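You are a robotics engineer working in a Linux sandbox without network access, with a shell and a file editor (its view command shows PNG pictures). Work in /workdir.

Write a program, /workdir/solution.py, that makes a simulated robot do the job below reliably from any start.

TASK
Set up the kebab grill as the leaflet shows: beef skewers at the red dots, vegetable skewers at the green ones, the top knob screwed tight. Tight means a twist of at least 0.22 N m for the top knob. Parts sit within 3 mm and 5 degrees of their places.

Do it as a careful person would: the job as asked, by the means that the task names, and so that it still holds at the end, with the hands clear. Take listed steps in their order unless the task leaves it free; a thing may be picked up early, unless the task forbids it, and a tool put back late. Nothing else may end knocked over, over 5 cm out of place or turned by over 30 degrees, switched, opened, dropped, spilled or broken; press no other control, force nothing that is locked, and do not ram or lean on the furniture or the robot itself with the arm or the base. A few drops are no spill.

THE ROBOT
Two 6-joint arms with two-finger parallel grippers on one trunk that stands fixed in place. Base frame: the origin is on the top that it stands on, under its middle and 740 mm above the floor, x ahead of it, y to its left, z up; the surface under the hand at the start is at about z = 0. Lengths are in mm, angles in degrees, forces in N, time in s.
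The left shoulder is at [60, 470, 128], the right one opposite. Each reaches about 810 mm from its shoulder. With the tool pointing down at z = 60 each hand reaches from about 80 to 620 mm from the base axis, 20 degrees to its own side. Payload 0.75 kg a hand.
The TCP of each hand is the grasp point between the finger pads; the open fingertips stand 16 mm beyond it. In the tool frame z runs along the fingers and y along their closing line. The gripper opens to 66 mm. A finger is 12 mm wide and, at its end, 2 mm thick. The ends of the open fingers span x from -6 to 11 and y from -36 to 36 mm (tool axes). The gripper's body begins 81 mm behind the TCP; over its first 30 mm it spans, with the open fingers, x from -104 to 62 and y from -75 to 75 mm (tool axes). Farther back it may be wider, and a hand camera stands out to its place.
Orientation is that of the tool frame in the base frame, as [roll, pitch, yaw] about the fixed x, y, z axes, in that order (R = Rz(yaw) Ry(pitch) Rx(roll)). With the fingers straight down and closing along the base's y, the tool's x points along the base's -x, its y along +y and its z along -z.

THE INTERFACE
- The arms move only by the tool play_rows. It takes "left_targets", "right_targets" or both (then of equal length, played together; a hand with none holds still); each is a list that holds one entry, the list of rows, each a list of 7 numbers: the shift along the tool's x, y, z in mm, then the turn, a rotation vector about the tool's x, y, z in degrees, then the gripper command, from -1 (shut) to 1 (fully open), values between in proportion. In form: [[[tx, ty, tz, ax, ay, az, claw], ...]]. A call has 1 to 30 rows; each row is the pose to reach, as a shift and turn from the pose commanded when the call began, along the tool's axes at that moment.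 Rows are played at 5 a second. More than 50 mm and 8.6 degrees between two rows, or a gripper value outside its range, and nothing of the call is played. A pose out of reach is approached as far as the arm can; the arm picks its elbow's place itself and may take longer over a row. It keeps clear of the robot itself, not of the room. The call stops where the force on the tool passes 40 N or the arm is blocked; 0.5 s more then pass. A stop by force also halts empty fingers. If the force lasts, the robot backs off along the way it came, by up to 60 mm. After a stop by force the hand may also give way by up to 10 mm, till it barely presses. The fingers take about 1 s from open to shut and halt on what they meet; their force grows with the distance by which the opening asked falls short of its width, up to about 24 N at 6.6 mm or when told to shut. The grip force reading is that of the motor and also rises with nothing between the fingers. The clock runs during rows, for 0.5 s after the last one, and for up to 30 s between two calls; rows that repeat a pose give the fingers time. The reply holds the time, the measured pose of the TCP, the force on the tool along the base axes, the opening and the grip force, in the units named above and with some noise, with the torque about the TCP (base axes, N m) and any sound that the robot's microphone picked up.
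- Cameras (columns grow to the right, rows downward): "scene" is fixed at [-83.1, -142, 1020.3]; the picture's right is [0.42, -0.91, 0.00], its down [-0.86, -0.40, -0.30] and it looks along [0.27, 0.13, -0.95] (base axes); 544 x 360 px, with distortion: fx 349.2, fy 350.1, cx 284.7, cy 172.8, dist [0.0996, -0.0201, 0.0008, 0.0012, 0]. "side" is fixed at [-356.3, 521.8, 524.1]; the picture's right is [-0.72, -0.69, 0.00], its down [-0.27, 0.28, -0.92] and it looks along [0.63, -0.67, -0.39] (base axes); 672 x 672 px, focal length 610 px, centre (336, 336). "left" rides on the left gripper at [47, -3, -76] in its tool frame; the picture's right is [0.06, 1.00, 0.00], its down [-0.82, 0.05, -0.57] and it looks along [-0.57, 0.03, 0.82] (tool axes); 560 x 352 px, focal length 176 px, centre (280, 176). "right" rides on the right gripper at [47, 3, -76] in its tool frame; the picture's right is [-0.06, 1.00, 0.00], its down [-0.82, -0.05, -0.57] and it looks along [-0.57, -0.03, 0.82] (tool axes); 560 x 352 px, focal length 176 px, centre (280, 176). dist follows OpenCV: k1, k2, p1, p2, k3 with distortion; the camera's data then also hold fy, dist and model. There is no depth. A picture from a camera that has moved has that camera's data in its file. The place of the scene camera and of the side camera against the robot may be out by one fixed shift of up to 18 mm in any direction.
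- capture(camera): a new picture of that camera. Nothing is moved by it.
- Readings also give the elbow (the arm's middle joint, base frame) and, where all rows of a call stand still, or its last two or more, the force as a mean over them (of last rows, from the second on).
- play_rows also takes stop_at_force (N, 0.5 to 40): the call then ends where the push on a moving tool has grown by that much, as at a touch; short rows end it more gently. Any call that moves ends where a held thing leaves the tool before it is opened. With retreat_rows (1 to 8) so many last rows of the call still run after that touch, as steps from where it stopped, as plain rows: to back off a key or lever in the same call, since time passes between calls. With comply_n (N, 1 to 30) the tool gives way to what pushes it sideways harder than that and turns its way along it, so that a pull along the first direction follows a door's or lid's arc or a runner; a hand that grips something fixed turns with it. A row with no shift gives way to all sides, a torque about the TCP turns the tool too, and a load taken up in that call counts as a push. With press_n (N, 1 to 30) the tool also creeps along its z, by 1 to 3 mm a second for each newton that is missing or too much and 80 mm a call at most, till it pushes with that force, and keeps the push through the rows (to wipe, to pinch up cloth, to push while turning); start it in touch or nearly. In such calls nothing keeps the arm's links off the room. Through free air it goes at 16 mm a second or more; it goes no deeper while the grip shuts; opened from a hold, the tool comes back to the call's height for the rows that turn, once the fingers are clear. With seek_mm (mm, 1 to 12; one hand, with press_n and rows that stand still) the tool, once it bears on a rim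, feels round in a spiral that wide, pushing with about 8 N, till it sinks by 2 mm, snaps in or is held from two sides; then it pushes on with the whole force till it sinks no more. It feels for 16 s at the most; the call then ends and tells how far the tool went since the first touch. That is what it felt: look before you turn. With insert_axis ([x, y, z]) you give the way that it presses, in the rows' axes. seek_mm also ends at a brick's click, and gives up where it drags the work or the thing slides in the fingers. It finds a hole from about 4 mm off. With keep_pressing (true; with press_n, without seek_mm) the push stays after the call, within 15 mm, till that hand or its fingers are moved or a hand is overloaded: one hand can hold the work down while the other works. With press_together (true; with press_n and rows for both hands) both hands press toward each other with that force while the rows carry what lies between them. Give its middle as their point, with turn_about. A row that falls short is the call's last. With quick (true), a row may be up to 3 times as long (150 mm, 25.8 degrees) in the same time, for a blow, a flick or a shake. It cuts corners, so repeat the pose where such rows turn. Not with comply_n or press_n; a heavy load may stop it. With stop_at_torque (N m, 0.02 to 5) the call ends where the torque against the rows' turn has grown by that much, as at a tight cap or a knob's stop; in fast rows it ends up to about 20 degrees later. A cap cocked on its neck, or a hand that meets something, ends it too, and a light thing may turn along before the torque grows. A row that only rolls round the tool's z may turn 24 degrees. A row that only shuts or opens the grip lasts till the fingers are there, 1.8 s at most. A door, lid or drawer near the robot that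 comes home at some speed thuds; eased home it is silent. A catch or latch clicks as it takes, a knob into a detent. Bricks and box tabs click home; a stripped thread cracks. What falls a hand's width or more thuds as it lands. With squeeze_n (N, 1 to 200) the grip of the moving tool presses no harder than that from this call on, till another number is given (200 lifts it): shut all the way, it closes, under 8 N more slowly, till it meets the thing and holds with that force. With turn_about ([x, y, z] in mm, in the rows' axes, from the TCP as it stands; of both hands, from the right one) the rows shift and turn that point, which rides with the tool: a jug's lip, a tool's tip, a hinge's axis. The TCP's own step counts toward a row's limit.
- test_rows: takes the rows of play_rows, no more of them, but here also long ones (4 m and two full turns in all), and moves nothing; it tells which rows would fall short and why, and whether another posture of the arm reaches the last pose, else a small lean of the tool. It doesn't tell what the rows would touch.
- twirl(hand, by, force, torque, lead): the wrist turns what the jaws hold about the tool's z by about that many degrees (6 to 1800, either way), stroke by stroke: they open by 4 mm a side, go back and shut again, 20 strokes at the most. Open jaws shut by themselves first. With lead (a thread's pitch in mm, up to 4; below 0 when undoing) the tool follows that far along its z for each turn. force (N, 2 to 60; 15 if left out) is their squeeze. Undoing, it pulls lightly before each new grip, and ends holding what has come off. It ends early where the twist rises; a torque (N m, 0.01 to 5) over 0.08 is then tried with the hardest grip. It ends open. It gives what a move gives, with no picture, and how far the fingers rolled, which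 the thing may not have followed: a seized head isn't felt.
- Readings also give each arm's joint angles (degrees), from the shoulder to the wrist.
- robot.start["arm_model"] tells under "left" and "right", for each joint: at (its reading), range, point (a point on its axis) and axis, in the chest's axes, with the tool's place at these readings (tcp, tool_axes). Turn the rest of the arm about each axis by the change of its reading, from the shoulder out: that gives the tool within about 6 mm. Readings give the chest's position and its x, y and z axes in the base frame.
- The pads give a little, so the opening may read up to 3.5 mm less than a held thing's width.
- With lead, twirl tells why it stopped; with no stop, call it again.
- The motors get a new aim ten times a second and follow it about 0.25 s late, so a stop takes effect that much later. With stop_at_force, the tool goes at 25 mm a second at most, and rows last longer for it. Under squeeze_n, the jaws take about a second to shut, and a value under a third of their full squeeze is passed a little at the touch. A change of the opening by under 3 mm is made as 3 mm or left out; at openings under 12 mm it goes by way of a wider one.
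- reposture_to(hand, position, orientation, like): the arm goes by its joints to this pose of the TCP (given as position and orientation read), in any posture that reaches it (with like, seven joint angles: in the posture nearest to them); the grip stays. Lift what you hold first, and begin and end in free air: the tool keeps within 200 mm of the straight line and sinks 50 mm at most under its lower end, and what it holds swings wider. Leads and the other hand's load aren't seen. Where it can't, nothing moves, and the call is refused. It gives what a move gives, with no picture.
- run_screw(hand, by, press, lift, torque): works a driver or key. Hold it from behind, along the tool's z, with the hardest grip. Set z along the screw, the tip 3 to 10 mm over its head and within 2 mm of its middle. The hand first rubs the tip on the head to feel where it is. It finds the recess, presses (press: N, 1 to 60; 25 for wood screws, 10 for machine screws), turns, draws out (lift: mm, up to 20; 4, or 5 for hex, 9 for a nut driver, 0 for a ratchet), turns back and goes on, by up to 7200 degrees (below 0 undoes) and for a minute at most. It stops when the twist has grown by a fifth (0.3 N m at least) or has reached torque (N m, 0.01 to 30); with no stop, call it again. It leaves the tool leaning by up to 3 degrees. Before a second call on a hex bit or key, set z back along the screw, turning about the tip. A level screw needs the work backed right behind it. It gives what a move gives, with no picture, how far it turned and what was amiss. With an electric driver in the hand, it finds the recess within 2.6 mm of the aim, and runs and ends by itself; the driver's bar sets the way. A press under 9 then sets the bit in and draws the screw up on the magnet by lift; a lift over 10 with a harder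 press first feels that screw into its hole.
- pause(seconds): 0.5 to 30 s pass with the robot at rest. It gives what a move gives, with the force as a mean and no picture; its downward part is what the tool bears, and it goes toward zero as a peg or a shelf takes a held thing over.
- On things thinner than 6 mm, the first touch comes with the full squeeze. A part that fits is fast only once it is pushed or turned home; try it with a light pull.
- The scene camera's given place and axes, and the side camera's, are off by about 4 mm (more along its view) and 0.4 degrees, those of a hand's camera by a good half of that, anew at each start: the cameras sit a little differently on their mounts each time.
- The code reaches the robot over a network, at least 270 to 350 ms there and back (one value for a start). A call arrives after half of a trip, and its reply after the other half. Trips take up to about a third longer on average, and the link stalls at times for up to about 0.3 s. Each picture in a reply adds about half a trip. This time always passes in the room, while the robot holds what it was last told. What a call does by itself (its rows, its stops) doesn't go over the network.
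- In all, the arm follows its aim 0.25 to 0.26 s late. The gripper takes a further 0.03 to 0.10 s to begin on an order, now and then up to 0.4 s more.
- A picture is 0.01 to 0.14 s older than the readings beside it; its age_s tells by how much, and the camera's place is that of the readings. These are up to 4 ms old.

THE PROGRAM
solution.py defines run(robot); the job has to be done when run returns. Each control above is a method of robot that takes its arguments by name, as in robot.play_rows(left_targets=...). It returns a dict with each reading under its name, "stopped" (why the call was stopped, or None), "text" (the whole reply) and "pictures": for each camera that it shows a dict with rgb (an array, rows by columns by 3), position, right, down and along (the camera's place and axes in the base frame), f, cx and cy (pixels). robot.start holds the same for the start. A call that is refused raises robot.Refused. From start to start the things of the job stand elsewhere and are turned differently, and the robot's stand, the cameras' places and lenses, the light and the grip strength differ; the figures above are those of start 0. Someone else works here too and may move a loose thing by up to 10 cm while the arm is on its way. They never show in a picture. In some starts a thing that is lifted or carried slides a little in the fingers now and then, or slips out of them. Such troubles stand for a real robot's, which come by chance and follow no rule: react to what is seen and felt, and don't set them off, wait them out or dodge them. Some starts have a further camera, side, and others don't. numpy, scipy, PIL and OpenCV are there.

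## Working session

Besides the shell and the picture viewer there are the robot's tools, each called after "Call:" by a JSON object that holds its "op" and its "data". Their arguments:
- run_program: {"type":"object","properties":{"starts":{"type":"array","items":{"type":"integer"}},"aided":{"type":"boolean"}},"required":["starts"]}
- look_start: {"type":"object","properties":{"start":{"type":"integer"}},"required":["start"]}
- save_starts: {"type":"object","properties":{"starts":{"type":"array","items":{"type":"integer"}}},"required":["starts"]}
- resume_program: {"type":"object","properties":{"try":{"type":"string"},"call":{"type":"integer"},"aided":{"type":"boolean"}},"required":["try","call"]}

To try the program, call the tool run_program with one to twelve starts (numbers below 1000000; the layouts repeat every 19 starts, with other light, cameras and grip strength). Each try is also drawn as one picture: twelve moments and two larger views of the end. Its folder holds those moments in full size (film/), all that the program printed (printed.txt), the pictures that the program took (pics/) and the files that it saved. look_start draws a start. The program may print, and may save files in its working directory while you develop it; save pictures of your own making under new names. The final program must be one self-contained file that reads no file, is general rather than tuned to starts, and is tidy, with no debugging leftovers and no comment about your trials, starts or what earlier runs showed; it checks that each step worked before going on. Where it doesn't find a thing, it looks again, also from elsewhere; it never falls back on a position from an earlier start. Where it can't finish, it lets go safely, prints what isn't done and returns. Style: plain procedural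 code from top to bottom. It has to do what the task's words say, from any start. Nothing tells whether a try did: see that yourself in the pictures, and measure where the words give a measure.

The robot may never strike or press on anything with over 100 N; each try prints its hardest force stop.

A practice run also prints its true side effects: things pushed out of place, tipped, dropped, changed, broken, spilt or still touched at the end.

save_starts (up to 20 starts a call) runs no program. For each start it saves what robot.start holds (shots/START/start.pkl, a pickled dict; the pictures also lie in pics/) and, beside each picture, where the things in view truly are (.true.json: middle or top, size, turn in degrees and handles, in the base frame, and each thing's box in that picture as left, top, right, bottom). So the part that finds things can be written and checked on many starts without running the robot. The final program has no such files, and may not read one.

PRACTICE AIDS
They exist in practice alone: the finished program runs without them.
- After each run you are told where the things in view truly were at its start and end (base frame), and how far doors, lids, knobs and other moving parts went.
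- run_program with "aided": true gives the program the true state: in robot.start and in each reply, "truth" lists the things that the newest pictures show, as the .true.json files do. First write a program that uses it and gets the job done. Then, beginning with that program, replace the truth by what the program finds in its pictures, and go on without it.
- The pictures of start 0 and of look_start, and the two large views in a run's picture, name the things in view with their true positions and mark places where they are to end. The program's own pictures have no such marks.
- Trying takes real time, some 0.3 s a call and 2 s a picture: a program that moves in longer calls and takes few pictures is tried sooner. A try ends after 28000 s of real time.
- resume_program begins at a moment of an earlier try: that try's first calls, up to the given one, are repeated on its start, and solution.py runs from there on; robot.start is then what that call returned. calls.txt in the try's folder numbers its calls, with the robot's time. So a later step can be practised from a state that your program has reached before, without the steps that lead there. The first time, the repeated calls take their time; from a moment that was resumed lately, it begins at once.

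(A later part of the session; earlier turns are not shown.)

```bash
cd /workdir; cat src/g_survey.py src/g_zlost.py
```

```text
# ---------------------------------------------------------------- survey of the table from above

CELL = 2.5
GRID = np.stack(np.meshgrid(np.arange(-100, 760, CELL), np.arange(-560, 560, CELL), [0.0], indexing="ij"), -1)[:, :, 0]
PATCH = np.stack(np.meshgrid(*[np.arange(-50, 51) * CELL] * 2, indexing="ij"), -1)
RACK = np.array([[i * 62.0, j * 62.0, 0] for i in (-1, 0, 1) for j in (-0.5, 0.5)])


def add_shades(view):
    """Adds maps of how grey, light, red and green each pixel is against the wood of the table."""
    logs = np.log(view["rgb"] + 6)
    warm, plum, light = logs @ [1, 0, -1], logs @ [1, -2, 1], logs.mean(-1)
    table = GRID[(GRID[..., 0] > 0) & (GRID[..., 0] < 560) & (np.abs(GRID[..., 1]) < 400)][::7]
    uv = project(view, table)
    wood = sample(np.dstack([warm, plum, light]).astype(np.float32), uv[sample(view["open"], uv) > 0.99])
    wood = np.median(wood[wood[:, 0] >= np.percentile(wood[:, 0], 45)], 0)
    view["shades"] = np.dstack([np.clip((wood[0] - warm - 0.04) / 0.28, 0, 1), np.clip(light - wood[2], -1, 1),
                                np.clip((plum - wood[1] - 0.15) / 0.4, 0, 1), np.clip((wood[1] - plum - 0.15) / 0.3, 0, 1)]).astype(np.float32)
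    return view


def from_above(view, z):
    return sample(view["shades"], project(view, GRID + [0, 0, z]))


def band(r0, r1, at=(0, 0)):
    r = norm(PATCH - at, axis=-1)
    return np.clip(np.minimum(r - r0 if r0 else CELL, r1 - r) / CELL + 0.5, 0, 1)


def mean_in(image, mask):
    return cv2.filter2D(image, -1, (mask / mask.sum()).astype(np.float32), borderType=cv2.BORDER_REPLICATE)


def peaks(score, least, apart, count):
    """Places and heights of the best peaks of a score map."""
    score, found = score.copy(), []
    while len(found) < count and score.max() > least:
        at = GRID.reshape(-1, 3)[np.argmax(score)]
        found.append((at, float(score.max())))
        score[norm(GRID - at, axis=-1) < apart] = -9
    return found


def spot_base(view):
    top = from_above(view, PLATE)
    both = top[..., 0] + top[..., 1]
    found = peaks(np.minimum(mean_in(top[..., 0], band(60, 97)), mean_in(both, band(85, 99)) - mean_in(both, band(104, 116))), 0.45, 200, 1)
    return found[0][0] if found else None


def star_mask(yaw, grow):
    mask = band(0, 12 + grow)
    for a in yaw + np.arange(6) * np.pi / 3:
        along, across = PATCH @ [np.cos(a), np.sin(a)], PATCH @ [-np.sin(a), np.cos(a)]
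        spoke = np.clip((2.5 + grow - np.abs(across)) / CELL + 0.5, 0, 1) * (along > 0) * (along < PEGS - 9)
        mask = np.maximum.reduce([mask, spoke, band(max(8 - grow, 0), 11 + grow, polar(PEGS, a)[:2])])
    return mask


def ring_score(view, r, z):
    """How well the picture's edges run round a level circle about each place."""
    top = cv2.GaussianBlur(sample(view["rgb"], project(view, GRID + [0, 0, z])), (0, 0), 0.6)
    slope = ((cv2.Sobel(top, -1, 0, 1) + 1j * cv2.Sobel(top, -1, 1, 0)) ** 2).mean(-1) / 64
    slope /= np.abs(slope) + 9
    kernel = band(r - 2.5, r + 2.5)
    kernel = kernel * np.exp(2j * bearing(PATCH)) / kernel.sum()
    return sum(cv2.filter2D(np.float32(f(slope)), -1, np.float32(f(kernel))) for f in (np.real, np.imag))


def part_scores(view):
    """For each kind of part, how well it would explain the picture at each place, and how much this picture counts there."""
    grey, light = np.moveaxis(from_above(view, 12)[..., :2], -1, 0)
    body, hole, round_it = mean_in(grey, band(15, 25)), mean_in(grey, band(0, 8)), mean_in(grey, band(31, 40))
    scores = {"cup": np.minimum(body, hole + 0.1) - round_it,
              "collar": body - round_it - 0.8 * hole + 0.4 * mean_in(light, band(15, 25)),
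              "knob": np.minimum(mean_in(grey, band(0, 14)) - mean_in(grey, band(21, 29)), -1.3 * mean_in(light, band(0, 6))),
              "guard": ring_score(view, 22, 164)}
    grey = from_above(view, 4)[..., 0]
    scores["star"] = np.max([mean_in(grey, star_mask(a, 0)) - 1.5 * mean_in(grey, band(0, 82) * (1 - star_mask(a, 5)))
                             for a in rad(np.arange(0, 60, 5))], 0)
    eye = view["T"][:3, 3]
    steep = np.float32((eye[2] / norm(GRID - eye, axis=-1)) ** 4)
    return {kind: (score, steep * sample(view["open"], project(view, GRID + [0, 0, SHAPES[kind][0][2]]))) for kind, score in scores.items()}


def skewer_scores(views):
    """How well a beef or a vegetable skewer, standing at each place, would explain the pictures."""
    sums = 0
    for view in views:
        weight = view["open"][..., None] * (1 if "hand" in view else 1 + len(views) / 6)
        image = np.dstack([add_shades(dict(view))["shades"][..., 2:] * weight, weight])
        sums = sums + np.mean([sample(image, project(view, GRID + [0, 0, z])) for z in np.arange(50, 195, 12)], 0)
    return sums[..., :2] / (sums[..., 2:] + 0.2)


def spot_rack(food, slots, old, reach):
    """The rack's pose, within reach of an old one, at which skewers in those slots explain the map of food; None if there is none."""
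    food = food.max(-1) * (norm((GRID - grill["T"][:3, 3])[..., :2], axis=-1) > RIM)
    food = mean_in(food, band(0, 6)) - 0.7 * mean_in(food, band(22, 34))
    yaws = rad(np.arange(-90, 90, 3))
    turns = turn(2, yaws) @ old[:3, :3]
    racks = np.array([mean_in(food, sum(band(0, 3, p[:2]) for p in slots @ R.T)) for R in turns]) - 0.02 * np.abs(yaws)[:, None, None]
    away = norm(GRID - old[:3, 3], axis=-1) / reach
    racks = (racks - 0.04 * away) * (away < 1)
    found = peaks(racks.max(0), 0.1, 200, 1)
    return frame(found[0][0], turns[np.argmax(racks.max((1, 2)))]) if found else None


def spot_leaflet(view):
    """The middle of the leaflet's foot, with x into the leaflet, and the foot's length; None if it isn't seen."""
    top = from_above(view, 5)
    paper = (cv2.GaussianBlur(top[..., 0], (0, 0), 1) > 0.4) & (GRID[..., 0] > 380) & (GRID[..., 0] < 680)
    paper |= (top[..., 2:].max(-1) > 0.2) | (top[..., 1] < -0.5)
    paper = ndimage.binary_opening(ndimage.binary_fill_holes(paper & (GRID[..., 0] > 380)), np.ones((27, 45)))
    labels, n = ndimage.label(paper & (np.abs(GRID[..., 1]) < 480))
    if not n:
        return None
    paper = labels == 1 + np.argmax(np.bincount(labels.ravel())[1:])
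    columns = np.flatnonzero(paper.any(0))
    foot = GRID[paper.argmax(0)[columns], columns]
    foot = foot[foot[:, 0] < np.percentile(foot[:, 0], 20) + 25]
    slope, x = np.polyfit(foot[:, 1], foot[:, 0], 1)
    y = (foot[0, 1] + foot[-1, 1]) / 2
    return frame([x + slope * y, y, 0], turn(2, -np.arctan(slope))), foot[-1, 1] - foot[0, 1]


def best_views(views, kind, T, count=2):
    """The hand pictures that show a place best."""
    top = SHAPES[kind][-1][2]
    P = apply(T, np.r_[polar(SHAPES[kind][-1][0], np.arange(6.0), top), [[0, 0, top / 2]]])
    walls = walls_round(T)
    rated = [((sample(v["open"], project(v, P)) * unblocked(v["T"][:3, 3], P, walls)).mean() ** 4 * v["T"][2, 3]
              / norm(v["T"][:3, 3] - P[-1]) ** 2, i) for i, v in enumerate(views) if "hand" in v]
    return [views[i] for worth, i in sorted(rated, reverse=True)[:count] if worth > 4e-4]


def add_heat(heat, view):
    """Adds a picture's evidence for standing parts to the sums."""
    for kind, (score, weight) in part_scores(add_shades(view)).items():
        heat[kind] = heat.get(kind, 0) + np.float32([score * weight, weight])
    del view["shades"]


def look_down(at, top=0.0, size=40.0, distances=(170, 340), unlike=None):
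    """A picture of a place from above, from another side than a given one, by the hand that gets there; None if neither does."""
    P = at + np.r_[polar(size, np.arange(6.0), top), [[0, 0, 0]]]
    shunned = unit(unlike["T"][:3, 3] - at) if unlike else np.zeros(3)
    for h in sorted(HANDS, key=lambda h: norm(SHOULDER[h] - at) + dice.uniform(0, 120)):
        park(OTHER[h])
        view = peer(h, P, walls_round(frame(at)), distances, (50, 88), lambda ways: np.minimum(norm(ways - shunned, axis=-1), 0.8) ** 2)
        if view:
            return view
    return None


def look_round(at, size, distances):
    """Pictures of a place from two sides, as far as the hands get there."""
    first = look_down(at, 0, size, distances)
    return [view for view in (first, look_down(at, 0, size, distances, first)) if view]


def on_table(at):
    return frame([at[0], at[1], grill["T"][2, 3]])


def vacant(score, lost=None):
    """The score map without the places that are taken or out of reach."""
    taken = [[*grill["T"][:2, 3], 112], [0, 0, 70]] + [[*p[:2], 40] for p in posts["rack"]] + [[*SHOULDER[h][:2], 115] for h in HANDS]
    taken += [[*p["T"][:2, 3], SHAPES[p["kind"]][0][0] + 12] for p in parts if not p["placed"] and p is not lost]
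    score = score * (GRID[..., 0] > -40) * (np.abs(GRID[..., 1]) < 520)
    for x, y, r in taken:
        score[np.hypot(GRID[..., 0] - x, GRID[..., 1] - y) < r] = 0
    return score


def find_standing(views, heat, kind, count):
    """Poses of up to so many parts of a kind; doubtful ones get a closer look."""
    found, doubtful = [], []
    for at, height in peaks(vacant(heat[kind][0] / (heat[kind][1] + 0.2)), 0.15, 40, count + 6):
        shown = best_views(views, kind, on_table(at)) if height > {"collar": 0.2, "guard": 0.25}.get(kind, 0.35) else []
        T, share = locate(shown, kind, on_table(at), 12) if shown else (None, 0)
        if share > 0.6 or share + height > 1.3:
            found.append((share + height, T))
        else:
            doubtful.append((height, on_table(at)))
    for height, T in doubtful[:4]:
        view = look_down(T[:3, 3], SHAPES[kind][-1][2]) if len(found) < count else None
        if view:
            views.append(view)
            T, share = locate([view], kind, T, 14)
            log("doubt", kind, height, share, T[:3, 3])
            found += [(share, T)] * int(share > 0.6 or share + height > 1.25)
    return [T for _, T in sorted(found, key=lambda f: -f[0])[:count]]


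def note_rack(views, reach):
    """Finds the rack within reach of where it was, and notes where the skewers stand that are still in it."""
    waiting = [p for p in parts if "slot" in p]
    food, slots = skewer_scores(views), np.array([p["slot"] for p in waiting])
    rack = spot_rack(food, slots, bot["rack"], reach)
    if rack is None:
        return False
    bot["rack"] = rack
    posts["rack"] = np.array([[*p[:2], r, 0, top] for r, top in ((11, 38), (36, 9)) for p in apply(rack, RACK)])
    greenness = [food[norm(GRID - p, axis=-1) < 7].mean(0) @ [-1, 1] for p in apply(rack, slots)]
    for part, slot in zip(waiting, slots[np.argsort(greenness)]):
        part.update(slot=slot, T=raised(on_table(apply(rack, slot)), IN_RACK))
        mark_part(part)
    return True


def mark_clutter(x, gap):
    """Marks the low things that lie about on the left, but for a lane of that half width at x."""
    for side, end in ((-1, 150), (1, 690)):
        half = max(side * (end - x) - gap, 0) / 2
        slabs["clutter", side] = frame([end - side * half, 550, 0]), np.array([half, 205, 35 if half else 0])


def stand_clear():
    """Marks what is fixed in the room and takes both hands out of the picture."""
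    posts["mast"] = np.array([[0, 0, 55, 0, 110], [-20, 0, 45, 0, 250], [-60, 0, 45, 200, 400], [-110, 0, 50, 350, 600]], float)
    slabs["wall"] = frame([800, 0, 0]), np.array([150, 2000, 2000])
    slabs["other kit"] = frame([450, 750, 0]), np.array([250, 300, 220])
    mark_clutter(420, 0)
    slabs["leaflet"] = frame([440, -170, 0], turn(1, rad(28))) @ frame([100, 0, 160]), np.array([100, 280, 170])
    slabs["unknown"] = frame([380, 0, 0]), np.array([320, 320, 205])
    for h in HANDS:
        renew_aim(h)
        T = arms[h]["T"]
        a = bearing(T[:3, 3] - SHOULDER[h])
        glide(h, frame(T[:3, 3] + polar(-45, a, 60), turn(2, a) @ turn(1, rad(-12)) @ turn(2, -a) @ T[:3, :3]), 1.0)
    slabs["tall"] = frame([275, 40, 0]), np.array([70, 90, 260])
    for h in HANDS:
        park(h)


def survey():
    """Finds the base, the leaflet and the rack, calibrates the arms and finds all parts."""
    for attempt in range(4):
        scene = add_shades(look("scene"))
        at = spot_base(scene)
        if at is None:
            continue
        grill["T"] = frame(at)
        bot["rack"] = spot_rack(skewer_scores([scene]), RACK, frame([350, 0, 0]), 420)
        if bot["rack"] is None:
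            continue
        slabs.pop("tall", None)
        mark_base(25)
        slabs["unknown"] = frame([380, 0, 0]), np.array([280, 300, 165])
        posts["rack"] = np.array([[*bot["rack"][:2, 3], 112, 0, 205]])
        views = calibrate()
        if views:
            break
        for h in HANDS:
            correct_arm(h, np.zeros(6), arms[h]["given mount"])
    else:
        trouble("the grill's base or the skewers aren't found")
    bot["scene shift"] = frame(np.r_[grill["T"][:2, 3] - at[:2], 0])
    scene = look("scene")
    bot["first scene"] = scene["rgb"]
    for k, slot in enumerate(RACK):
        add_part(SKEWERS[k // 3], raised(on_table(apply(bot["rack"], slot)), IN_RACK))["slot"] = slot
    if not note_rack([scene] + views, 420):
        trouble("the skewers aren't found")
    leaflet = spot_leaflet(add_shades(scene))
    if leaflet is not None:
        slabs["leaflet"] = leaflet[0] @ frame([-10, 0, 0], turn(1, rad(28))) @ frame([100, 0, 160]), np.array([100, leaflet[1] / 2 + 15, 170])
    heat = {}
    for view in [scene] + views:
        add_heat(heat, view)
    for kind, count in (("star", 1), ("guard", 1), ("collar", 1), ("cup", 6), ("knob", 1)):
        for T in find_standing(views, heat, kind, count):
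            add_part(kind, T)
    del slabs["unknown"]



# ---------------------------------------------------------------- looking for a part that is lost

# tilts at which a part can come to rest, each with the height of its foot's middle
RESTS = {"collar": ((0, 0), (180, 21), (90, 28), (30, 14)), "guard": ((0, 0), (90, 22.5)), "star": ((0, 0),),
         "cup": ((0, 0), (118, 29.4), (75, 21), (180, 42), (22, 8)), "knob": ((0, 0), (180, 21.4), (90, 16.5)),
         **{k: ((90, 13), (75, 3), (105, 54)) for k in SKEWERS}}


def hide_known(view):
    """Marks the things whose places are known as unseen in a picture."""
    for x, y, r, foot, top in np.vstack([*posts.values(), *[arm_posts(h) for h in HANDS if h != view.get("hand")]]):
        P = np.vstack([polar(1.05 * r + 2, np.arange(12) * np.pi / 6, z) for z in np.linspace(foot, top, 4)]) + [x, y, 0]
        P = P[apply(inv(view["T"]), P)[:, 2] > 20]
        if len(P):
            cover(view, P, 1)
    T, half = slabs["leaflet"]
    P = apply(T, half * np.array([[-0.9, y, z] for y in np.linspace(-1, 1, 7) for z in np.linspace(-1, 1, 7)]))
    P = P[apply(inv(view["T"]), P)[:, 2] > 20]
    if len(P):
        cover(view, P, 1)


def strange_map(view, kind):
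    """How much the picture shows, at each place, of something that may be a lost part of that kind."""
    view = dict(view, open=view["open"].copy())
    hide_known(view)
    logs = cv2.GaussianBlur(np.log(view["rgb"] + 20), (0, 0), 0.8)
    busy = np.clip(norm(np.dstack([cv2.Sobel(logs, -1, 1, 0), cv2.Sobel(logs, -1, 0, 1)]), axis=-1) / 1.2 - 0.15, 0, 1)
    busy = food_map(view, kind) if kind in SKEWERS else busy
    if "hand" not in view:
        change = logs - cv2.GaussianBlur(np.log(bot["first scene"] + 20), (0, 0), 0.8)
        busy = busy * np.clip(cv2.dilate(norm(change - np.median(change, (0, 1)), axis=-1), np.ones((3, 3))) / 0.15 - 0.5, 0, 1)
    busy = sample(np.float32(busy * view["open"]), project(view, GRID + 15 * UP))
    busy = mean_in(busy, band(0, size_of(kind)) + band(0, 0.6 * size_of(kind))) * size_of(kind) / 25
    return busy * (GRID[..., 0] > -60) * (GRID[..., 0] < 660) * (np.abs(GRID[..., 1]) < 500)


def size_of(kind):
    return max(SHAPES[kind][0][0], SHAPES[kind][-1][2] / 2.5)


def search(view, kind, at):
    """Looks for a part that has come to rest in any way about a place; returns its pose and the share of its edges that agree."""
    out, length = norm((at - grill["T"][:3, 3])[:2]), SHAPES[kind][-1][2]
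    floors = grill["T"][2, 3] + np.array([0] * int(out > RIM - 25) + [PLATE] * int(out < RIM))
    yaws = rad(np.arange(0, 180, 4) if kind == "guard" else np.arange(0, 360, 6 if kind in SKEWERS else 10))
    starts = np.array([frame([at[0], at[1], floor], turn(2, yaw)) @ frame([-length / 2 * np.sin(rad(tilt)), 0, z], turn(1, rad(tilt)))
                       for floor in floors for tilt, z in RESTS[kind] for yaw in (yaws if tilt % 180 else [0])])
    if kind not in SKEWERS:
        return locate([view], kind, starts, 36 if kind == "guard" else 26, tries=20)
    poses = np.vstack([shifted(T, 28, 4) for T in starts])
    score = food_scores(view, kind, poses) - 0.4 * np.abs(poses[:, 2, 2])
    return locate([view], kind, poses[np.argsort(-score)[:8]], 12, tries=8) if score.max() > 0.3 else (starts[0], 0.0)


def nearness(at, scale):
    return 1 / (1 + (norm((GRID - at)[..., :2], axis=-1) / scale) ** 2)


def scan(view, part, spot, guesses):
    """The best pose of a part that a hand's picture shows, among the guesses or about a spot, and the share of its edges that agree."""
    kind = part["kind"]
    reach, lean = (14, 1e-4) if kind in SKEWERS else (9, 0.06 if kind == "star" else 0.02)
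    found = [locate([view], kind, guesses, reach, 2.0, lean=lean) if len(guesses) else (None, 0.0)]
    if found[0][1] > 0.65:
        return found[0]
    places = [at for at, _ in peaks(strange_map(view, kind) * nearness(spot, 90), 0.08, 1.8 * size_of(kind), 2)]
    found += [search(view, kind, at) for at in places + [spot] * int(norm((spot - grill["T"][:3, 3])[:2]) < RIM + 40)]
    if kind not in SKEWERS:
        score, weight = part_scores(add_shades(view))[kind]
        found += [locate([view], kind, on_table(at), 14) for at, _ in peaks(vacant(score * (weight > 0.1), part) * nearness(spot, 150), 0.15, 40, 2)]
    others = np.array([p["T"][:3, 3] for p in parts if p is not part] + [[0, 0, 0]])
    return max(found, key=lambda f: f[1] if f[1] and norm(others - f[0][:3, 3], axis=1).min() > 9 else 0)


def find_again(part, lasts, guesses):
    """Looks for a part: where the scene has changed, at the guessed poses, about its last places, and then all over the table."""
    kind, top, last = part["kind"], SHAPES[part["kind"]][-1][2], lasts[0]
    posts.pop(part["name"], None)
    changes = peaks(strange_map(look("scene"), kind) * nearness(last, 200), 0.05, 1.8 * size_of(kind), 3)
    likely = [(at, []) for at, height in changes if height > 0.25] + [(G[0, :3, 3], G) for G in guesses]
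    likely += [(at, []) for at, height in changes if height <= 0.25] + [(at, []) for at in lasts]
    rest = sorted((np.array([x, y, 0.0]) for x in (110, 290, 470) for y in (-330, -160, 10, 180, 330)), key=lambda at: norm(at - last))
    slabs["unknown"] = on_table(last), np.array([170, 170, top + 15])
    log("LOOK FOR", part["name"], last, str([(tuple(int(c) for c in at[:2]), round(x, 2)) for at, x in changes]))
    for spot, poses in 2 * likely + [(at, []) for at in rest]:
        view = look_down(spot, 10, 1.3 * size_of(kind), (150 + top, 340 + top / 2))
        T, share = scan(view, part, spot, poses) if view else (None, 0.0)
        log("scan", spot, share, *([T[:3, 3], deg(np.arccos(T[2, 2]))] if share else []))
        if share > 0.62:
            break
    del slabs["unknown"]
    if share <= 0.62:
        trouble("the %s isn't found" % kind)
    part["T"] = T
    mark_part(part)


def move_base(T):
    """Notes the base's new pose; what is on it has gone along."""
    for part in parts:
        if part["placed"]:
            part["T"] = T @ inv(grill["T"]) @ part["T"]
    grill["T"] = T
    mark_base()


def fit_base(view, spread, track=True):
    """False if a hand's picture shows that the base isn't where it was; small shifts are tracked."""
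    B = grill["T"]
    shot = view, lambda u: inv(B @ nudge(np.r_[u[:3], 0, 0, u[3]])) @ view["T"], base_edges
    u, _, share, count = fit([shot], np.zeros(4), [spread, spread, 0.4, spread / 160])
    log("base", share, count, u * [1, 1, 1, 57])
    if track and share > 0.6 and count > 14:
        move_base(B @ nudge([u[0], u[1], 0, 0, 0, u[3]]))
    return share > 0.4 or count < 25


def find_base(h):
    """Has a free hand look, from afar and then from near, where the base is."""
    for attempt in range(4):
        B, rim = grill["T"], polar(RIM, np.arange(6.0), PLATE)
        slabs["unknown"] = B, np.array([120, 120, STUD_TOP])
        view = peer(h, apply(B, rim), posts["mast"], (280, 450), (40, 85))
        del slabs["unknown"]
        if view is None:
            continue
        if fit_base(view, 0.8):
            break
        at = spot_base(add_shades(view))
        sight = sight_base(view, B if at is None or attempt == 3 else on_table(at) @ frame(R=B[:3, :3]), True)
        log("FIND BASE", at, sight is not None)
        if sight:
            T = view["T"] @ inv(sight[0])
            move_base(on_table(T[:3, 3]) @ frame(R=turn(2, bearing(T[:3, 0]))))
            fit_base(view, 4.0)
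            view = peer(h, apply(grill["T"], rim), posts["mast"], (170, 300), (40, 85))
            if view is None or fit_base(view, 3.0):
                break
    log("BASE AT", grill["T"][:3, 3], deg(bearing(grill["T"][:3, 0])))
    park(h)
```

```bash
cd /workdir; sed -n 1,400p src/h_work.py
```

```text
# ---------------------------------------------------------------- choosing grasps

# height of the fingers' lowest corner on the part, how far they reach past its axis, its width, room to open, tilts by preference
GRASPS = {"collar": (1.5, 5, 56, 10, (53, 46, 57)), "guard": (141, 12, 45, 21, (50, 60, 40, 70)),
          "cup": (19, 11, 20, 24, (25, 33, 15, 42, 50)), "star": (5.5, 6, 25, 22, (20, 30, 10, 40, 50)),
          "knob": (3, 8, 33, 22, (20, 10, 28, 36)), "ring": (-6.5, 6, 25, 20, (20, 30, 10, 40)),
          **{k: (157, 8, 9.6, 26, (25, 35, 15, 45, 55)) for k in SKEWERS}}
# for a part that is only to be put elsewhere: the height at which it is pinched, and the widest angle from its axis
PINCHES = {"collar": (6, 160), "guard": (140, 120), "cup": (33, 90), "star": (12, 60), "knob": (11, 160), **{k: (168, 120) for k in SKEWERS}}
# height of the part's foot on the grill, how far above that it meets its guide, how far above it comes in, how far above it counts as home
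SEATS = {"collar": (45, 175, 222, 4), "guard": (57, 10, 213, 5.5), "cup": (45, 12, 28, 4.5), "star": (222, 32, 46, 4),
         "knob": (247, 8, 24, 3), **{k: (60, 27, 42, 5) for k in SKEWERS}}
# how much better it is to have the camera above the fingers than under them
OVERHEAD = {"collar": 0, "guard": 8, "cup": 3, "star": 0, "knob": 4, **{k: -12 for k in SKEWERS}}
AZIMUTHS = rad(np.arange(0, 360, 10))
# The star's hub has eight sides and turns in the fingers unless they lie on two of them, as at every third of these azimuths.
HUB_AZIMUTHS, HUB_FLATS = rad(np.arange(7.5, 360, 15)), 24.3
BACK, LIFT = 45.0, 45.0


def grasp_pose(kind, tilt, roll, azimuth=0.0):
    """The tool's pose in the frame of the part that it holds."""
    low, past = GRASPS[kind][:2]
    return frame([0, 0, low + past * np.cos(tilt) + 6 * np.sin(tilt)], tool_axes(azimuth, tilt, roll)) @ frame([0, 0, past - 16])


def room_for(h, T, opening, skip=()):
    """How much room the arm has at each of these tool poses; the fingertips may come closer than the rest."""
    balls = hand_balls(opening)
    balls[:, 3] -= np.clip(balls[:, 2] + 20, 0, 30) * 0.3
    q = ik(h, T).reshape(-1, 6)
    return np.minimum(clearance(h, q, balls, tuple(skip) + (OTHER[h],)), 8 + joint_room(h, q)).reshape(T.shape[:-2])


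def room_to_set(h, kind, T, top, skip=(), wide=0.75):
    """The room to back off from these tool poses, and to go straight up from them."""
    poses = [T @ frame([0, 0, -BACK])] + [raised(T, z) for z in np.linspace(0, top, 2 + int(top // 70))]
    return room_for(h, np.stack(poses), GRASPS[kind][2] + wide * GRASPS[kind][3], skip).min(0)


def room_to_take(h, part, G):
    return room_to_set(h, part["kind"], part["T"] @ G, lift_for(part["kind"], part["T"]), [part["name"]], 1.0)


def lift_for(kind, T):
    """How far a part at this pose must be raised to be free, also of the post."""
    foot = apply(inv(grill["T"]), T[:3, 3])
    return max(SEATS[kind][0] + SEATS[kind][2] - foot[2], 10) if norm(foot[:2]) < 15 else LIFT


def seat_of(kind, place):
    """Where a part belongs: on the post, or on the peg of that number."""
    return grill["T"] @ frame(polar(0 if place is None else PEGS, (place or 0) * np.pi / 3, SEATS[kind][0]))


def choose_move(loose, places):
    """Takes the place that is hardest to fill, and gives it with the best part, hand and grasp, and the room that the arm has."""
    kind = loose[0]["kind"]
    azimuths = HUB_AZIMUTHS if kind == "star" else AZIMUTHS
    G = np.array([[grasp_pose(kind, rad(tilt), roll, azimuths) for roll in (0, np.pi)] for tilt in GRASPS[kind][4]])
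    take = np.array([[room_to_take(h, part, G) for h in HANDS] for part in loose])[..., None]
    q = np.array([[ik(h, part["T"] @ G) for h in HANDS] for part in loose])[..., None, :]
    liking = np.array([0, OVERHEAD[kind]])[:, None, None] - max(OVERHEAD[kind], 0) - 1.5 * np.arange(len(G))[:, None, None, None]
    liking = liking + 0.03 * np.minimum(take, 40) - 0.5 * np.abs(q[..., 3])
    choices = []
    for place in places:
        T = seat_of(kind, place) @ G
        room = np.array([room_to_set(h, kind, T, SEATS[kind][2], [p["name"] for p in loose if on_seat(p, place, 30)]) for h in HANDS])
        room = np.minimum(take, room[..., None, :])
        if kind == "star":
            room = np.where(np.abs(wrap(azimuths[:, None] - azimuths, np.pi / 3)) < 0.01, room, -99)
            room = np.minimum(room, np.min([np.roll(room.max(-1, keepdims=True), k, -2) for k in (-1, 1)], 0))
        swirl = np.abs(q[..., 5] - np.array([ik(h, T)[..., None, :, 5] for h in HANDS]))
        worth = np.minimum(room, 18) + 3 * np.minimum(room - 6, 0) + liking - 3 * np.maximum(swirl - 2, 0)
        k = np.unravel_index(np.argmax(worth), worth.shape)
        choices.append((np.maximum(worth.max((1, 2, 3, 4, 5)), 0).sum(), place, loose[k[0]], HANDS[k[1]], G[k[2:5]], room[k]))
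    return min(choices, key=lambda c: c[0] + 1000 * (c[-1] < 3))[1:]


def choose_pinch(part):
    """The hand and the grasp, as near the part's axis as can be, to take it from where it lies."""
    height, widest = PINCHES[part["kind"]]
    tilts = np.arange(20, widest + 1, 10)[:, None, None]
    G = frame([0, 0, height], tool_axes(AZIMUTHS, rad(tilts), np.array([[0], [np.pi]]))) @ frame([0, 0, min(GRASPS[part["kind"]][1], 7) - 16])
    room = np.array([room_to_take(h, part, G) for h in HANDS])
    worth = np.minimum(room, 13) + 3 * np.minimum(room - 8, 0) - 0.15 * tilts + dice.uniform(0, 1, room.shape)
    k = np.unravel_index(np.argmax(worth), worth.shape)
    log("PINCH", part["name"], HANDS[k[0]], int(tilts.ravel()[k[1]]), int(k[2]), room[k])
    if room[k] < 2:
        trouble("there is no room to take the " + part["kind"])
    return HANDS[k[0]], G[k[1:]]


# ---------------------------------------------------------------- taking and carrying

def hold(h, part, G):
    """Notes the tool's pose on the part that it holds."""
    part["grasp"] = G
    balls = part_balls(part["kind"])
    arms[h]["load"] = np.c_[apply(inv(G), balls[:, :3]), balls[:, 3]]


def holding(h, part):
    return abs(arms[h]["opening"] + 1.5 - GRASPS[part["kind"]][2]) < 4.5


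def check_hold(h, part):
    if not holding(h, part):
        trouble("the %s isn't in the fingers" % part["kind"])


def pinch_of(kind, G):
    """The frame on the part's axis where the pads press, with its y along their closing line."""
    return frame(apply(G, [0, 0, 16 - GRASPS[kind][1]]) * UP, turn(2, bearing(G[:3, 1]) - np.pi / 2))


def approach(h, part, G):
    """Goes to just before the part, with a look at it from above and one from near."""
    kind, views = part["kind"], []
    park(OTHER[h])
    set_grip(h, GRASPS[kind][2] + GRASPS[kind][3])
    for lifts in ((80, 55, 30), (0,)):
        qs = ik(h, np.array([raised(part["T"] @ G @ frame([0, 0, -BACK]), z) for z in lifts]))
        if not any(travel(h, q) for q in qs[clearance(h, qs) > (12 if lifts[0] else 0)][:1]):
            if lifts[0]:
                continue
            trouble("there is no way to the " + kind)
        views.append(look(h))
        posts.pop(part["name"], None)
        T, share = locate(views[-1:], kind, part["T"], 6 if len(views) > 1 else 22 if kind in SKEWERS else 14)
        log("locate", part["name"], share, T[:3, 3] - part["T"][:3, 3])
        if share < (0.4 if kind in SKEWERS else 0.5):
            trouble("the %s isn't where it was" % kind)
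        T = T @ frame(R=turn(2, -wrap(bearing((inv(part["T"]) @ T)[:3, 0]), np.pi / 3) * (kind != "star")))
        part["T"] = T if len(views) == 1 or upright(T) else locate(views, kind, T, 3)[0]
        mark_part(part)


def grip(h, part, G):
    """Shuts the fingers on the part before them; the pads centre it and set its axis parallel to them."""
    kind, T = part["kind"], part["T"]
    glide(h, T @ G @ frame([0, 0, -BACK + 10]), 0.3)
    glide(h, T @ G, 0.3)
    settle(h, (0, 0, 8), 1.2, 3)
    miss = miss_at(h, (0, 0, 8))
    if norm(miss) > 7:
        trouble("the fingers don't get round the " + kind)
    set_grip(h, 0)
    log("shut", miss, arms[h]["opening"], bot["reply"][h + "_grasp_force"])
    check_hold(h, part)
    pinch = pinch_of(kind, G)
    P = inv(arms[h]["T"]) @ T @ pinch
    P = nudge(np.r_[P[:3, 3] * [1, 0, 1], np.cross(P[:3, 2], unit(P[:3, 2] * [1, 0, 1]))]) @ frame(R=P[:3, :3])
    posts.pop(part["name"], None)
    part.pop("slot", None)
    hold(h, part, pinch @ inv(P))


def held_pose(h, part):
    return arms[h]["T"] @ inv(part["grasp"])


def lift(h, part):
    glide(h, raised(fk(h, arms[h]["goal"]), lift_for(part["kind"], held_pose(h, part))), 0.25)
    check_hold(h, part)


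def bring(h, part, seats, top):
    """Carries the part to above that one of the seats which suits the arm best, and gives its number."""
    room = room_to_set(h, part["kind"], seats @ part["grasp"], top)
    qs = ik(h, raised(seats @ part["grasp"], top))
    worth = np.minimum(room, 20) - 0.5 * np.abs(qs[:, 3]) - 0.3 * np.abs(qs - arms[h]["q"]).sum(1)
    best = [k for k in np.argsort(-worth)[:3] if room[k] > 1]
    for level in (True, False):
        for k in best:
            log("bring", level, room[k], deg(qs[k]))
            if travel(h, qs[k], 14, level):
                check_hold(h, part)
                return k
    trouble("there is no way to carry the " + part["kind"])


def measure_hold(h, part, view):
    """Finds in the hand's own picture how the part sits in the fingers."""
    kind, G = part["kind"], part["grasp"]
    pinch = pinch_of(kind, G)
    step, tip, most, slide = {"star": (1.5, 3.0, 15, 12), "guard": (1.0, 1.0, 30, 21)}.get(kind, (0.75, 2.5, 20, 18))
    x, z, pitch, yaw = (a.ravel() for a in np.meshgrid(np.arange(-4.5 // step, 5 // step + 1) * step, np.arange(-slide, 4.1, 1.5),
                                                       rad(np.arange(-most, most + 0.1, tip)), rad(np.arange(-16, 17, 2) if kind == "star" else 0)))
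    poses = view["tool"] @ inv(G) @ pinch @ frame(np.c_[x, 0 * x, z], turn(1, pitch) @ turn(2, yaw)) @ inv(pinch)
    score = edge_scores(view, part_edges(kind, G @ arms[h]["mount"]), inv(view["T"]) @ poses)
    cost = 0.004 * np.hypot(x, z) + (0.5 if kind == "knob" else 0.25) * np.abs(pitch)
    doubt = [1.0, 0.3, 1.0] + ([0.03] * 3 if kind == "star" else [0.008, 0.008 if kind == "knob" else 0.02, 1e-4])
    T, share = best_fit([view], lambda _, C: part_edges(kind, C), poses, score, cost, pinch[2, 3], lambda T: ((T @ pinch)[:3, :3], doubt), 7)
    log("hold", kind, share, *(lambda D: (D[:3, 3], deg(rotvec(D[:3, :3]))))(inv(pinch) @ G @ inv(view["tool"]) @ T @ pinch))
    log("note", view.update(kind=kind, G0=G, G1=inv(T) @ view["tool"], holder=view["tool"], share=share))
    if share > 0.45:
        hold(h, part, inv(T) @ view["tool"])


def watch(h, part):
    """Takes the other hand to where it sees a held skewer from the side, clear of the holder's next moves; gives its picture or None."""
    T, closing = held_pose(h, part), arms[h]["T"][:3, 1]
    alike = np.array([p["T"][:3, 3] - T[:3, 3] for p in parts if p["kind"] == part["kind"] and p is not part])

    def liking(ways):
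        aside = np.abs(np.cross(ways[:, None], alike)[..., 2]).min(1)
        return (0.02 + (ways @ closing) ** 4) * np.clip(aside / 40, 0.3, 1)

    walls, last = walls_round(T), ik(h, raised(arms[h]["T"], -50) @ frame([0, 0, -BACK]))
    sweep = np.vstack([arm_posts(h), arm_posts(h, last)]) - [0, 0, 0, 25, 0]
    posts["sweep"] = sweep[sweep[:, 2] > 8]
    P = apply(T, np.vstack([polar(8, np.arange(4) * np.pi / 2, z) for z in (5, 30, 60, 100)]))
    view = peer(OTHER[h], P, walls, (110, 280), (-5, 28), liking)
    del posts["sweep"]
    return view


def sight_skewer(h, part, view, bare):
    """The grasp on a skewer as the other hand's picture shows it, by the food and by the rod's end if that is bare; None if unseen."""
    kind, G = part["kind"], part["grasp"]
    pinch = pinch_of(kind, G)

    def swung(pitch, z):
        return view["tools"][h] @ inv(G) @ pinch @ frame(polar(0, pitch, z), turn(1, pitch)) @ inv(pinch)

    pitch, z = (a.ravel() for a in np.meshgrid(rad(np.arange(-21, 21.1, 0.35)), np.arange(-27, 13 if bare else 28, 1.5)))
    score = food_scores(view, kind, swung(pitch, z)) - 0.4 * np.abs(pitch) - 0.005 * np.abs(z)
    k = np.argmax(score)
    fine = pitch[k] + rad(np.arange(-1.4, 1.41, 0.07))
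    rod = rod_scores(view, swung(fine, z[k])) * np.exp(-0.5 * ((fine - pitch[k]) / rad(0.9)) ** 2)
    log("side", score[k], -165 * pitch[k], z[k], "rod", rod.max(), -165 * fine[np.argmax(rod)], "square", abs(unit(view["T"][:3, 3] - held_pose(h, part)[:3, 3]) @ arms[h]["T"][:3, 1]))
    log("note", view.update(kind=kind, G1=G, holder=view["tools"][h], side=True))
    if score[k] < 0.4:
        return None
    return inv(swung(fine[np.argmax(rod)] if bare and rod.max() > 40 else pitch[k], z[k] * (abs(z[k]) > 5))) @ view["tools"][h]


def base_in_place(h, view):
    """Checks the base in a picture of that hand, past its load."""
    for *centre, r in arms[h]["load"]:
        cover(view, centre + r * np.vstack([np.eye(3), -np.eye(3)]) * 1.3, 2, arms[h]["mount"])
    return fit_base(view, 0.8)


# ---------------------------------------------------------------- setting parts on the grill

# The skewers are all left leaning the same way round the post. The star is turned to meet them, and then back to right them.
LEAN, STAR_TURN = 6.0, rad(-1.8)


def round_post(place):
    return grill["T"][:3, :3] @ polar(1, (place + 1.5) * np.pi / 3)


def on_seat(part, place, high=None):
    """Whether the part stands on that seat, or no higher than given above it."""
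    kind = part["kind"]
    off = part["T"][:3, 3] - seat_of(kind, place)[:3, 3]
    return upright(part["T"]) and norm(off[:2]) < (11 if kind in SKEWERS else 4.5) and -8 < off[2] < (high or SEATS[kind][3])


def sits_well(part, place):
    """Whether the part is on its seat, and a skewer leans as it should."""
    off = (part["T"] - seat_of(part["kind"], place))[:3, 3]
    return on_seat(part, place) and (part["kind"] not in SKEWERS or norm((off - LEAN * round_post(place))[:2]) < 4.5)


def note_placed(part, place):
    kind = part["kind"]
    part.update(placed=True, place=place, checked=False)
    posts.pop(part["name"], None)
    x, y, z = apply(inv(grill["T"]), seat_of(kind, place)[:3, 3] + (LEAN / 2 * round_post(place) if kind in SKEWERS else 0))
    grill["on"][part["name"]] = [[x, y, r, z + foot, z + top] for r, foot, top in SHAPES[kind]]
    mark_base()


def note_loose(part):
    part["placed"] = False
    grill["on"].pop(part["name"], None)
    mark_part(part)


def foot_of(h, part, seat):
    return apply(inv(seat), held_pose(h, part)[:3, 3])


def sink(h, part, seat, z, pace=0.15):
    """Sends the part's foot to that height over the seat; gives the height that it gets to."""
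    glide(h, raised(seat @ part["grasp"], z), pace)
    check_hold(h, part)
    log("  at", float(z), foot_of(h, part, seat), bot["reply"][h + "_force"])
    return foot_of(h, part, seat)[2]


def wiggle(h, part, seat, z, sizes=(1.5, 3.0, 4.5, 6.0)):
    """Circles and twists the part, ever wider, where it bears at that height; True as soon as it sinks."""
    a, twist = np.arange(19) * np.pi / 6, rad(1.5)
    if part["kind"] == "star":
        sizes, twist = (sizes, 0) if z > SEATS["star"][1] - 2.5 else (sizes[:2], twist)
    for size in sizes:
        ways = frame(polar(size * np.minimum(1, np.minimum(a, a[::-1])), 1.3 * a, z - 8), turn(2, twist * size * np.sin(a)))
        play(h, ik(h, seat @ ways @ part["grasp"]))
        log("  wiggle", size, foot_of(h, part, seat)[2], bot["reply"][h + "_force"])
        if foot_of(h, part, seat)[2] < z - 3:
            return True
    return False


def push_home(h, part, seat, start):
    """Lowers the part along its guide till it bears, with a wiggle where it sticks; True if it may be let go there."""
    kind = part["kind"]
    home = SEATS[kind][3]
    for level in np.linspace(max(start, -7), -7, 1 + int(np.ceil(max(start + 7, 0) / 22))):
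        z = sink(h, part, seat, level)
        if z > max(level + 7, home):
            if kind in SKEWERS or not wiggle(h, part, seat, z):
                return False
            z = sink(h, part, seat, level)
    if kind in ("guard", "knob"):
        wiggle(h, part, seat, z, [2.0])
        z = sink(h, part, seat, -7)
    if z < -3.5:
        z = sink(h, part, seat, -13)
    return -7 < z < home


def lower(h, part, seat):
    """Lines the part up just over its guide and lowers it; True if it goes on."""
    (_, entry, top, _), foot = SEATS[part["kind"]], inv(part["grasp"])[:3, 3]
    if top > entry + 25:
        sink(h, part, seat, top, 0.2)
        settle(h, foot, 1.5, 2)
    for level in np.linspace(top, entry + 6, 2 + (top - entry) // 24)[1:]:
        z = sink(h, part, seat, level)
        if z > level + 7 and not (part["kind"] not in SKEWERS and wiggle(h, part, seat, z)):
            return False
    settle(h, foot, 0.7, 4)
    return push_home(h, part, seat, entry - 11)


def insert(h, part, place):
    """Carries the held part to its place and onto its guide, measuring anew for each try; gives the seat, turned as the part is."""
    kind, top, spin = part["kind"], SEATS[part["kind"]][2], None
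    turns = frame(R=turn(2, AZIMUTHS[::6] if kind == "star" else AZIMUTHS))
    for attempt in range(7 if kind in SKEWERS else 5):
        spin = turns[bring(h, part, seat_of(kind, place) @ turns, top)] if spin is None else spin
        view = look(h)
        if kind not in SKEWERS:
            measure_hold(h, part, view)
        there = base_in_place(h, view)
        side = watch(h, part) if there and kind in SKEWERS else None
        if not there or side and not fit_base(side, 0.8, False) or attempt == 1 and kind == "knob":
            find_base(OTHER[h])
            spin = None
            continue
        seat = seat_of(kind, place) @ spin
        G = sight_skewer(h, part, side, True) if side else None
        if G is not None:
            slid = (held_pose(h, part) - arms[h]["T"] @ inv(G))[2, 3]
            hold(h, part, G)
            if slid > 9:
                glide(h, raised(fk(h, arms[h]["goal"]), slid), 0.2)
                continue
        aside = polar(4.0, bearing((seat @ part["grasp"])[:3, 2]) + np.pi * attempt) * (kind in SKEWERS and attempt > (4 if side else 0))
        leans = [(p["T"] - seat_of(p["kind"], p["place"]))[:3, 3] @ round_post(p["place"]) for p in parts if p["kind"] in SKEWERS and p["placed"]]
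        if lower(h, part, frame(aside) @ seat @ frame(R=turn(2, np.mean(leans) / PEGS if kind == "star" else 0))):
            G = sight_skewer(h, part, look(OTHER[h]), False) if side else None
            tip = np.zeros(3) if G is None else apply(inv(seat) @ arms[h]["T"], inv(G)[:3, 3])
            if norm(tip[:2]) < 8 and tip[2] < 12:
                return seat
        sink(h, part, seat, top, 0.3)
        if kind == "star":
            break
    trouble("the %s doesn't go on" % kind)


def release(h, part):
    width, spare = GRASPS[part["kind"]][2:4]
    check_hold(h, part)
    part["T"] = held_pose(h, part)
    set_grip(h, width + 0.75 * spare, 2)
    arms[h]["load"] = NOTHING
    glide(h, fk(h, arms[h]["goal"]) @ frame([0, 0, -BACK]), 0.3)


def above_seat(kind, seat):
    """The poses at which a part may be found on its guide."""
    return np.array([raised(seat, z) for z in np.arange(-5 * (kind == "knob"), 1 if kind in SKEWERS else min(SEATS[kind][1], 25) + 5, 5)])


def leave(h, part, place, seat):
    """Gives the part its last touch, lets go and looks where it is."""
    kind, z = part["kind"], foot_of(h, part, seat)[2]
    aim = raised(seat, z - 3) @ frame(R=turn(2, STAR_TURN * (kind == "star")))
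    if kind in SKEWERS:
        pivot = raised(seat, 13)[:3, 3]
        glide(h, nudge(np.r_[pivot, np.cross(UP, round_post(place)) * (LEAN + 1.5) / 155]) @ frame(-pivot) @ raised(aim, 2) @ part["grasp"], 0.1)
```

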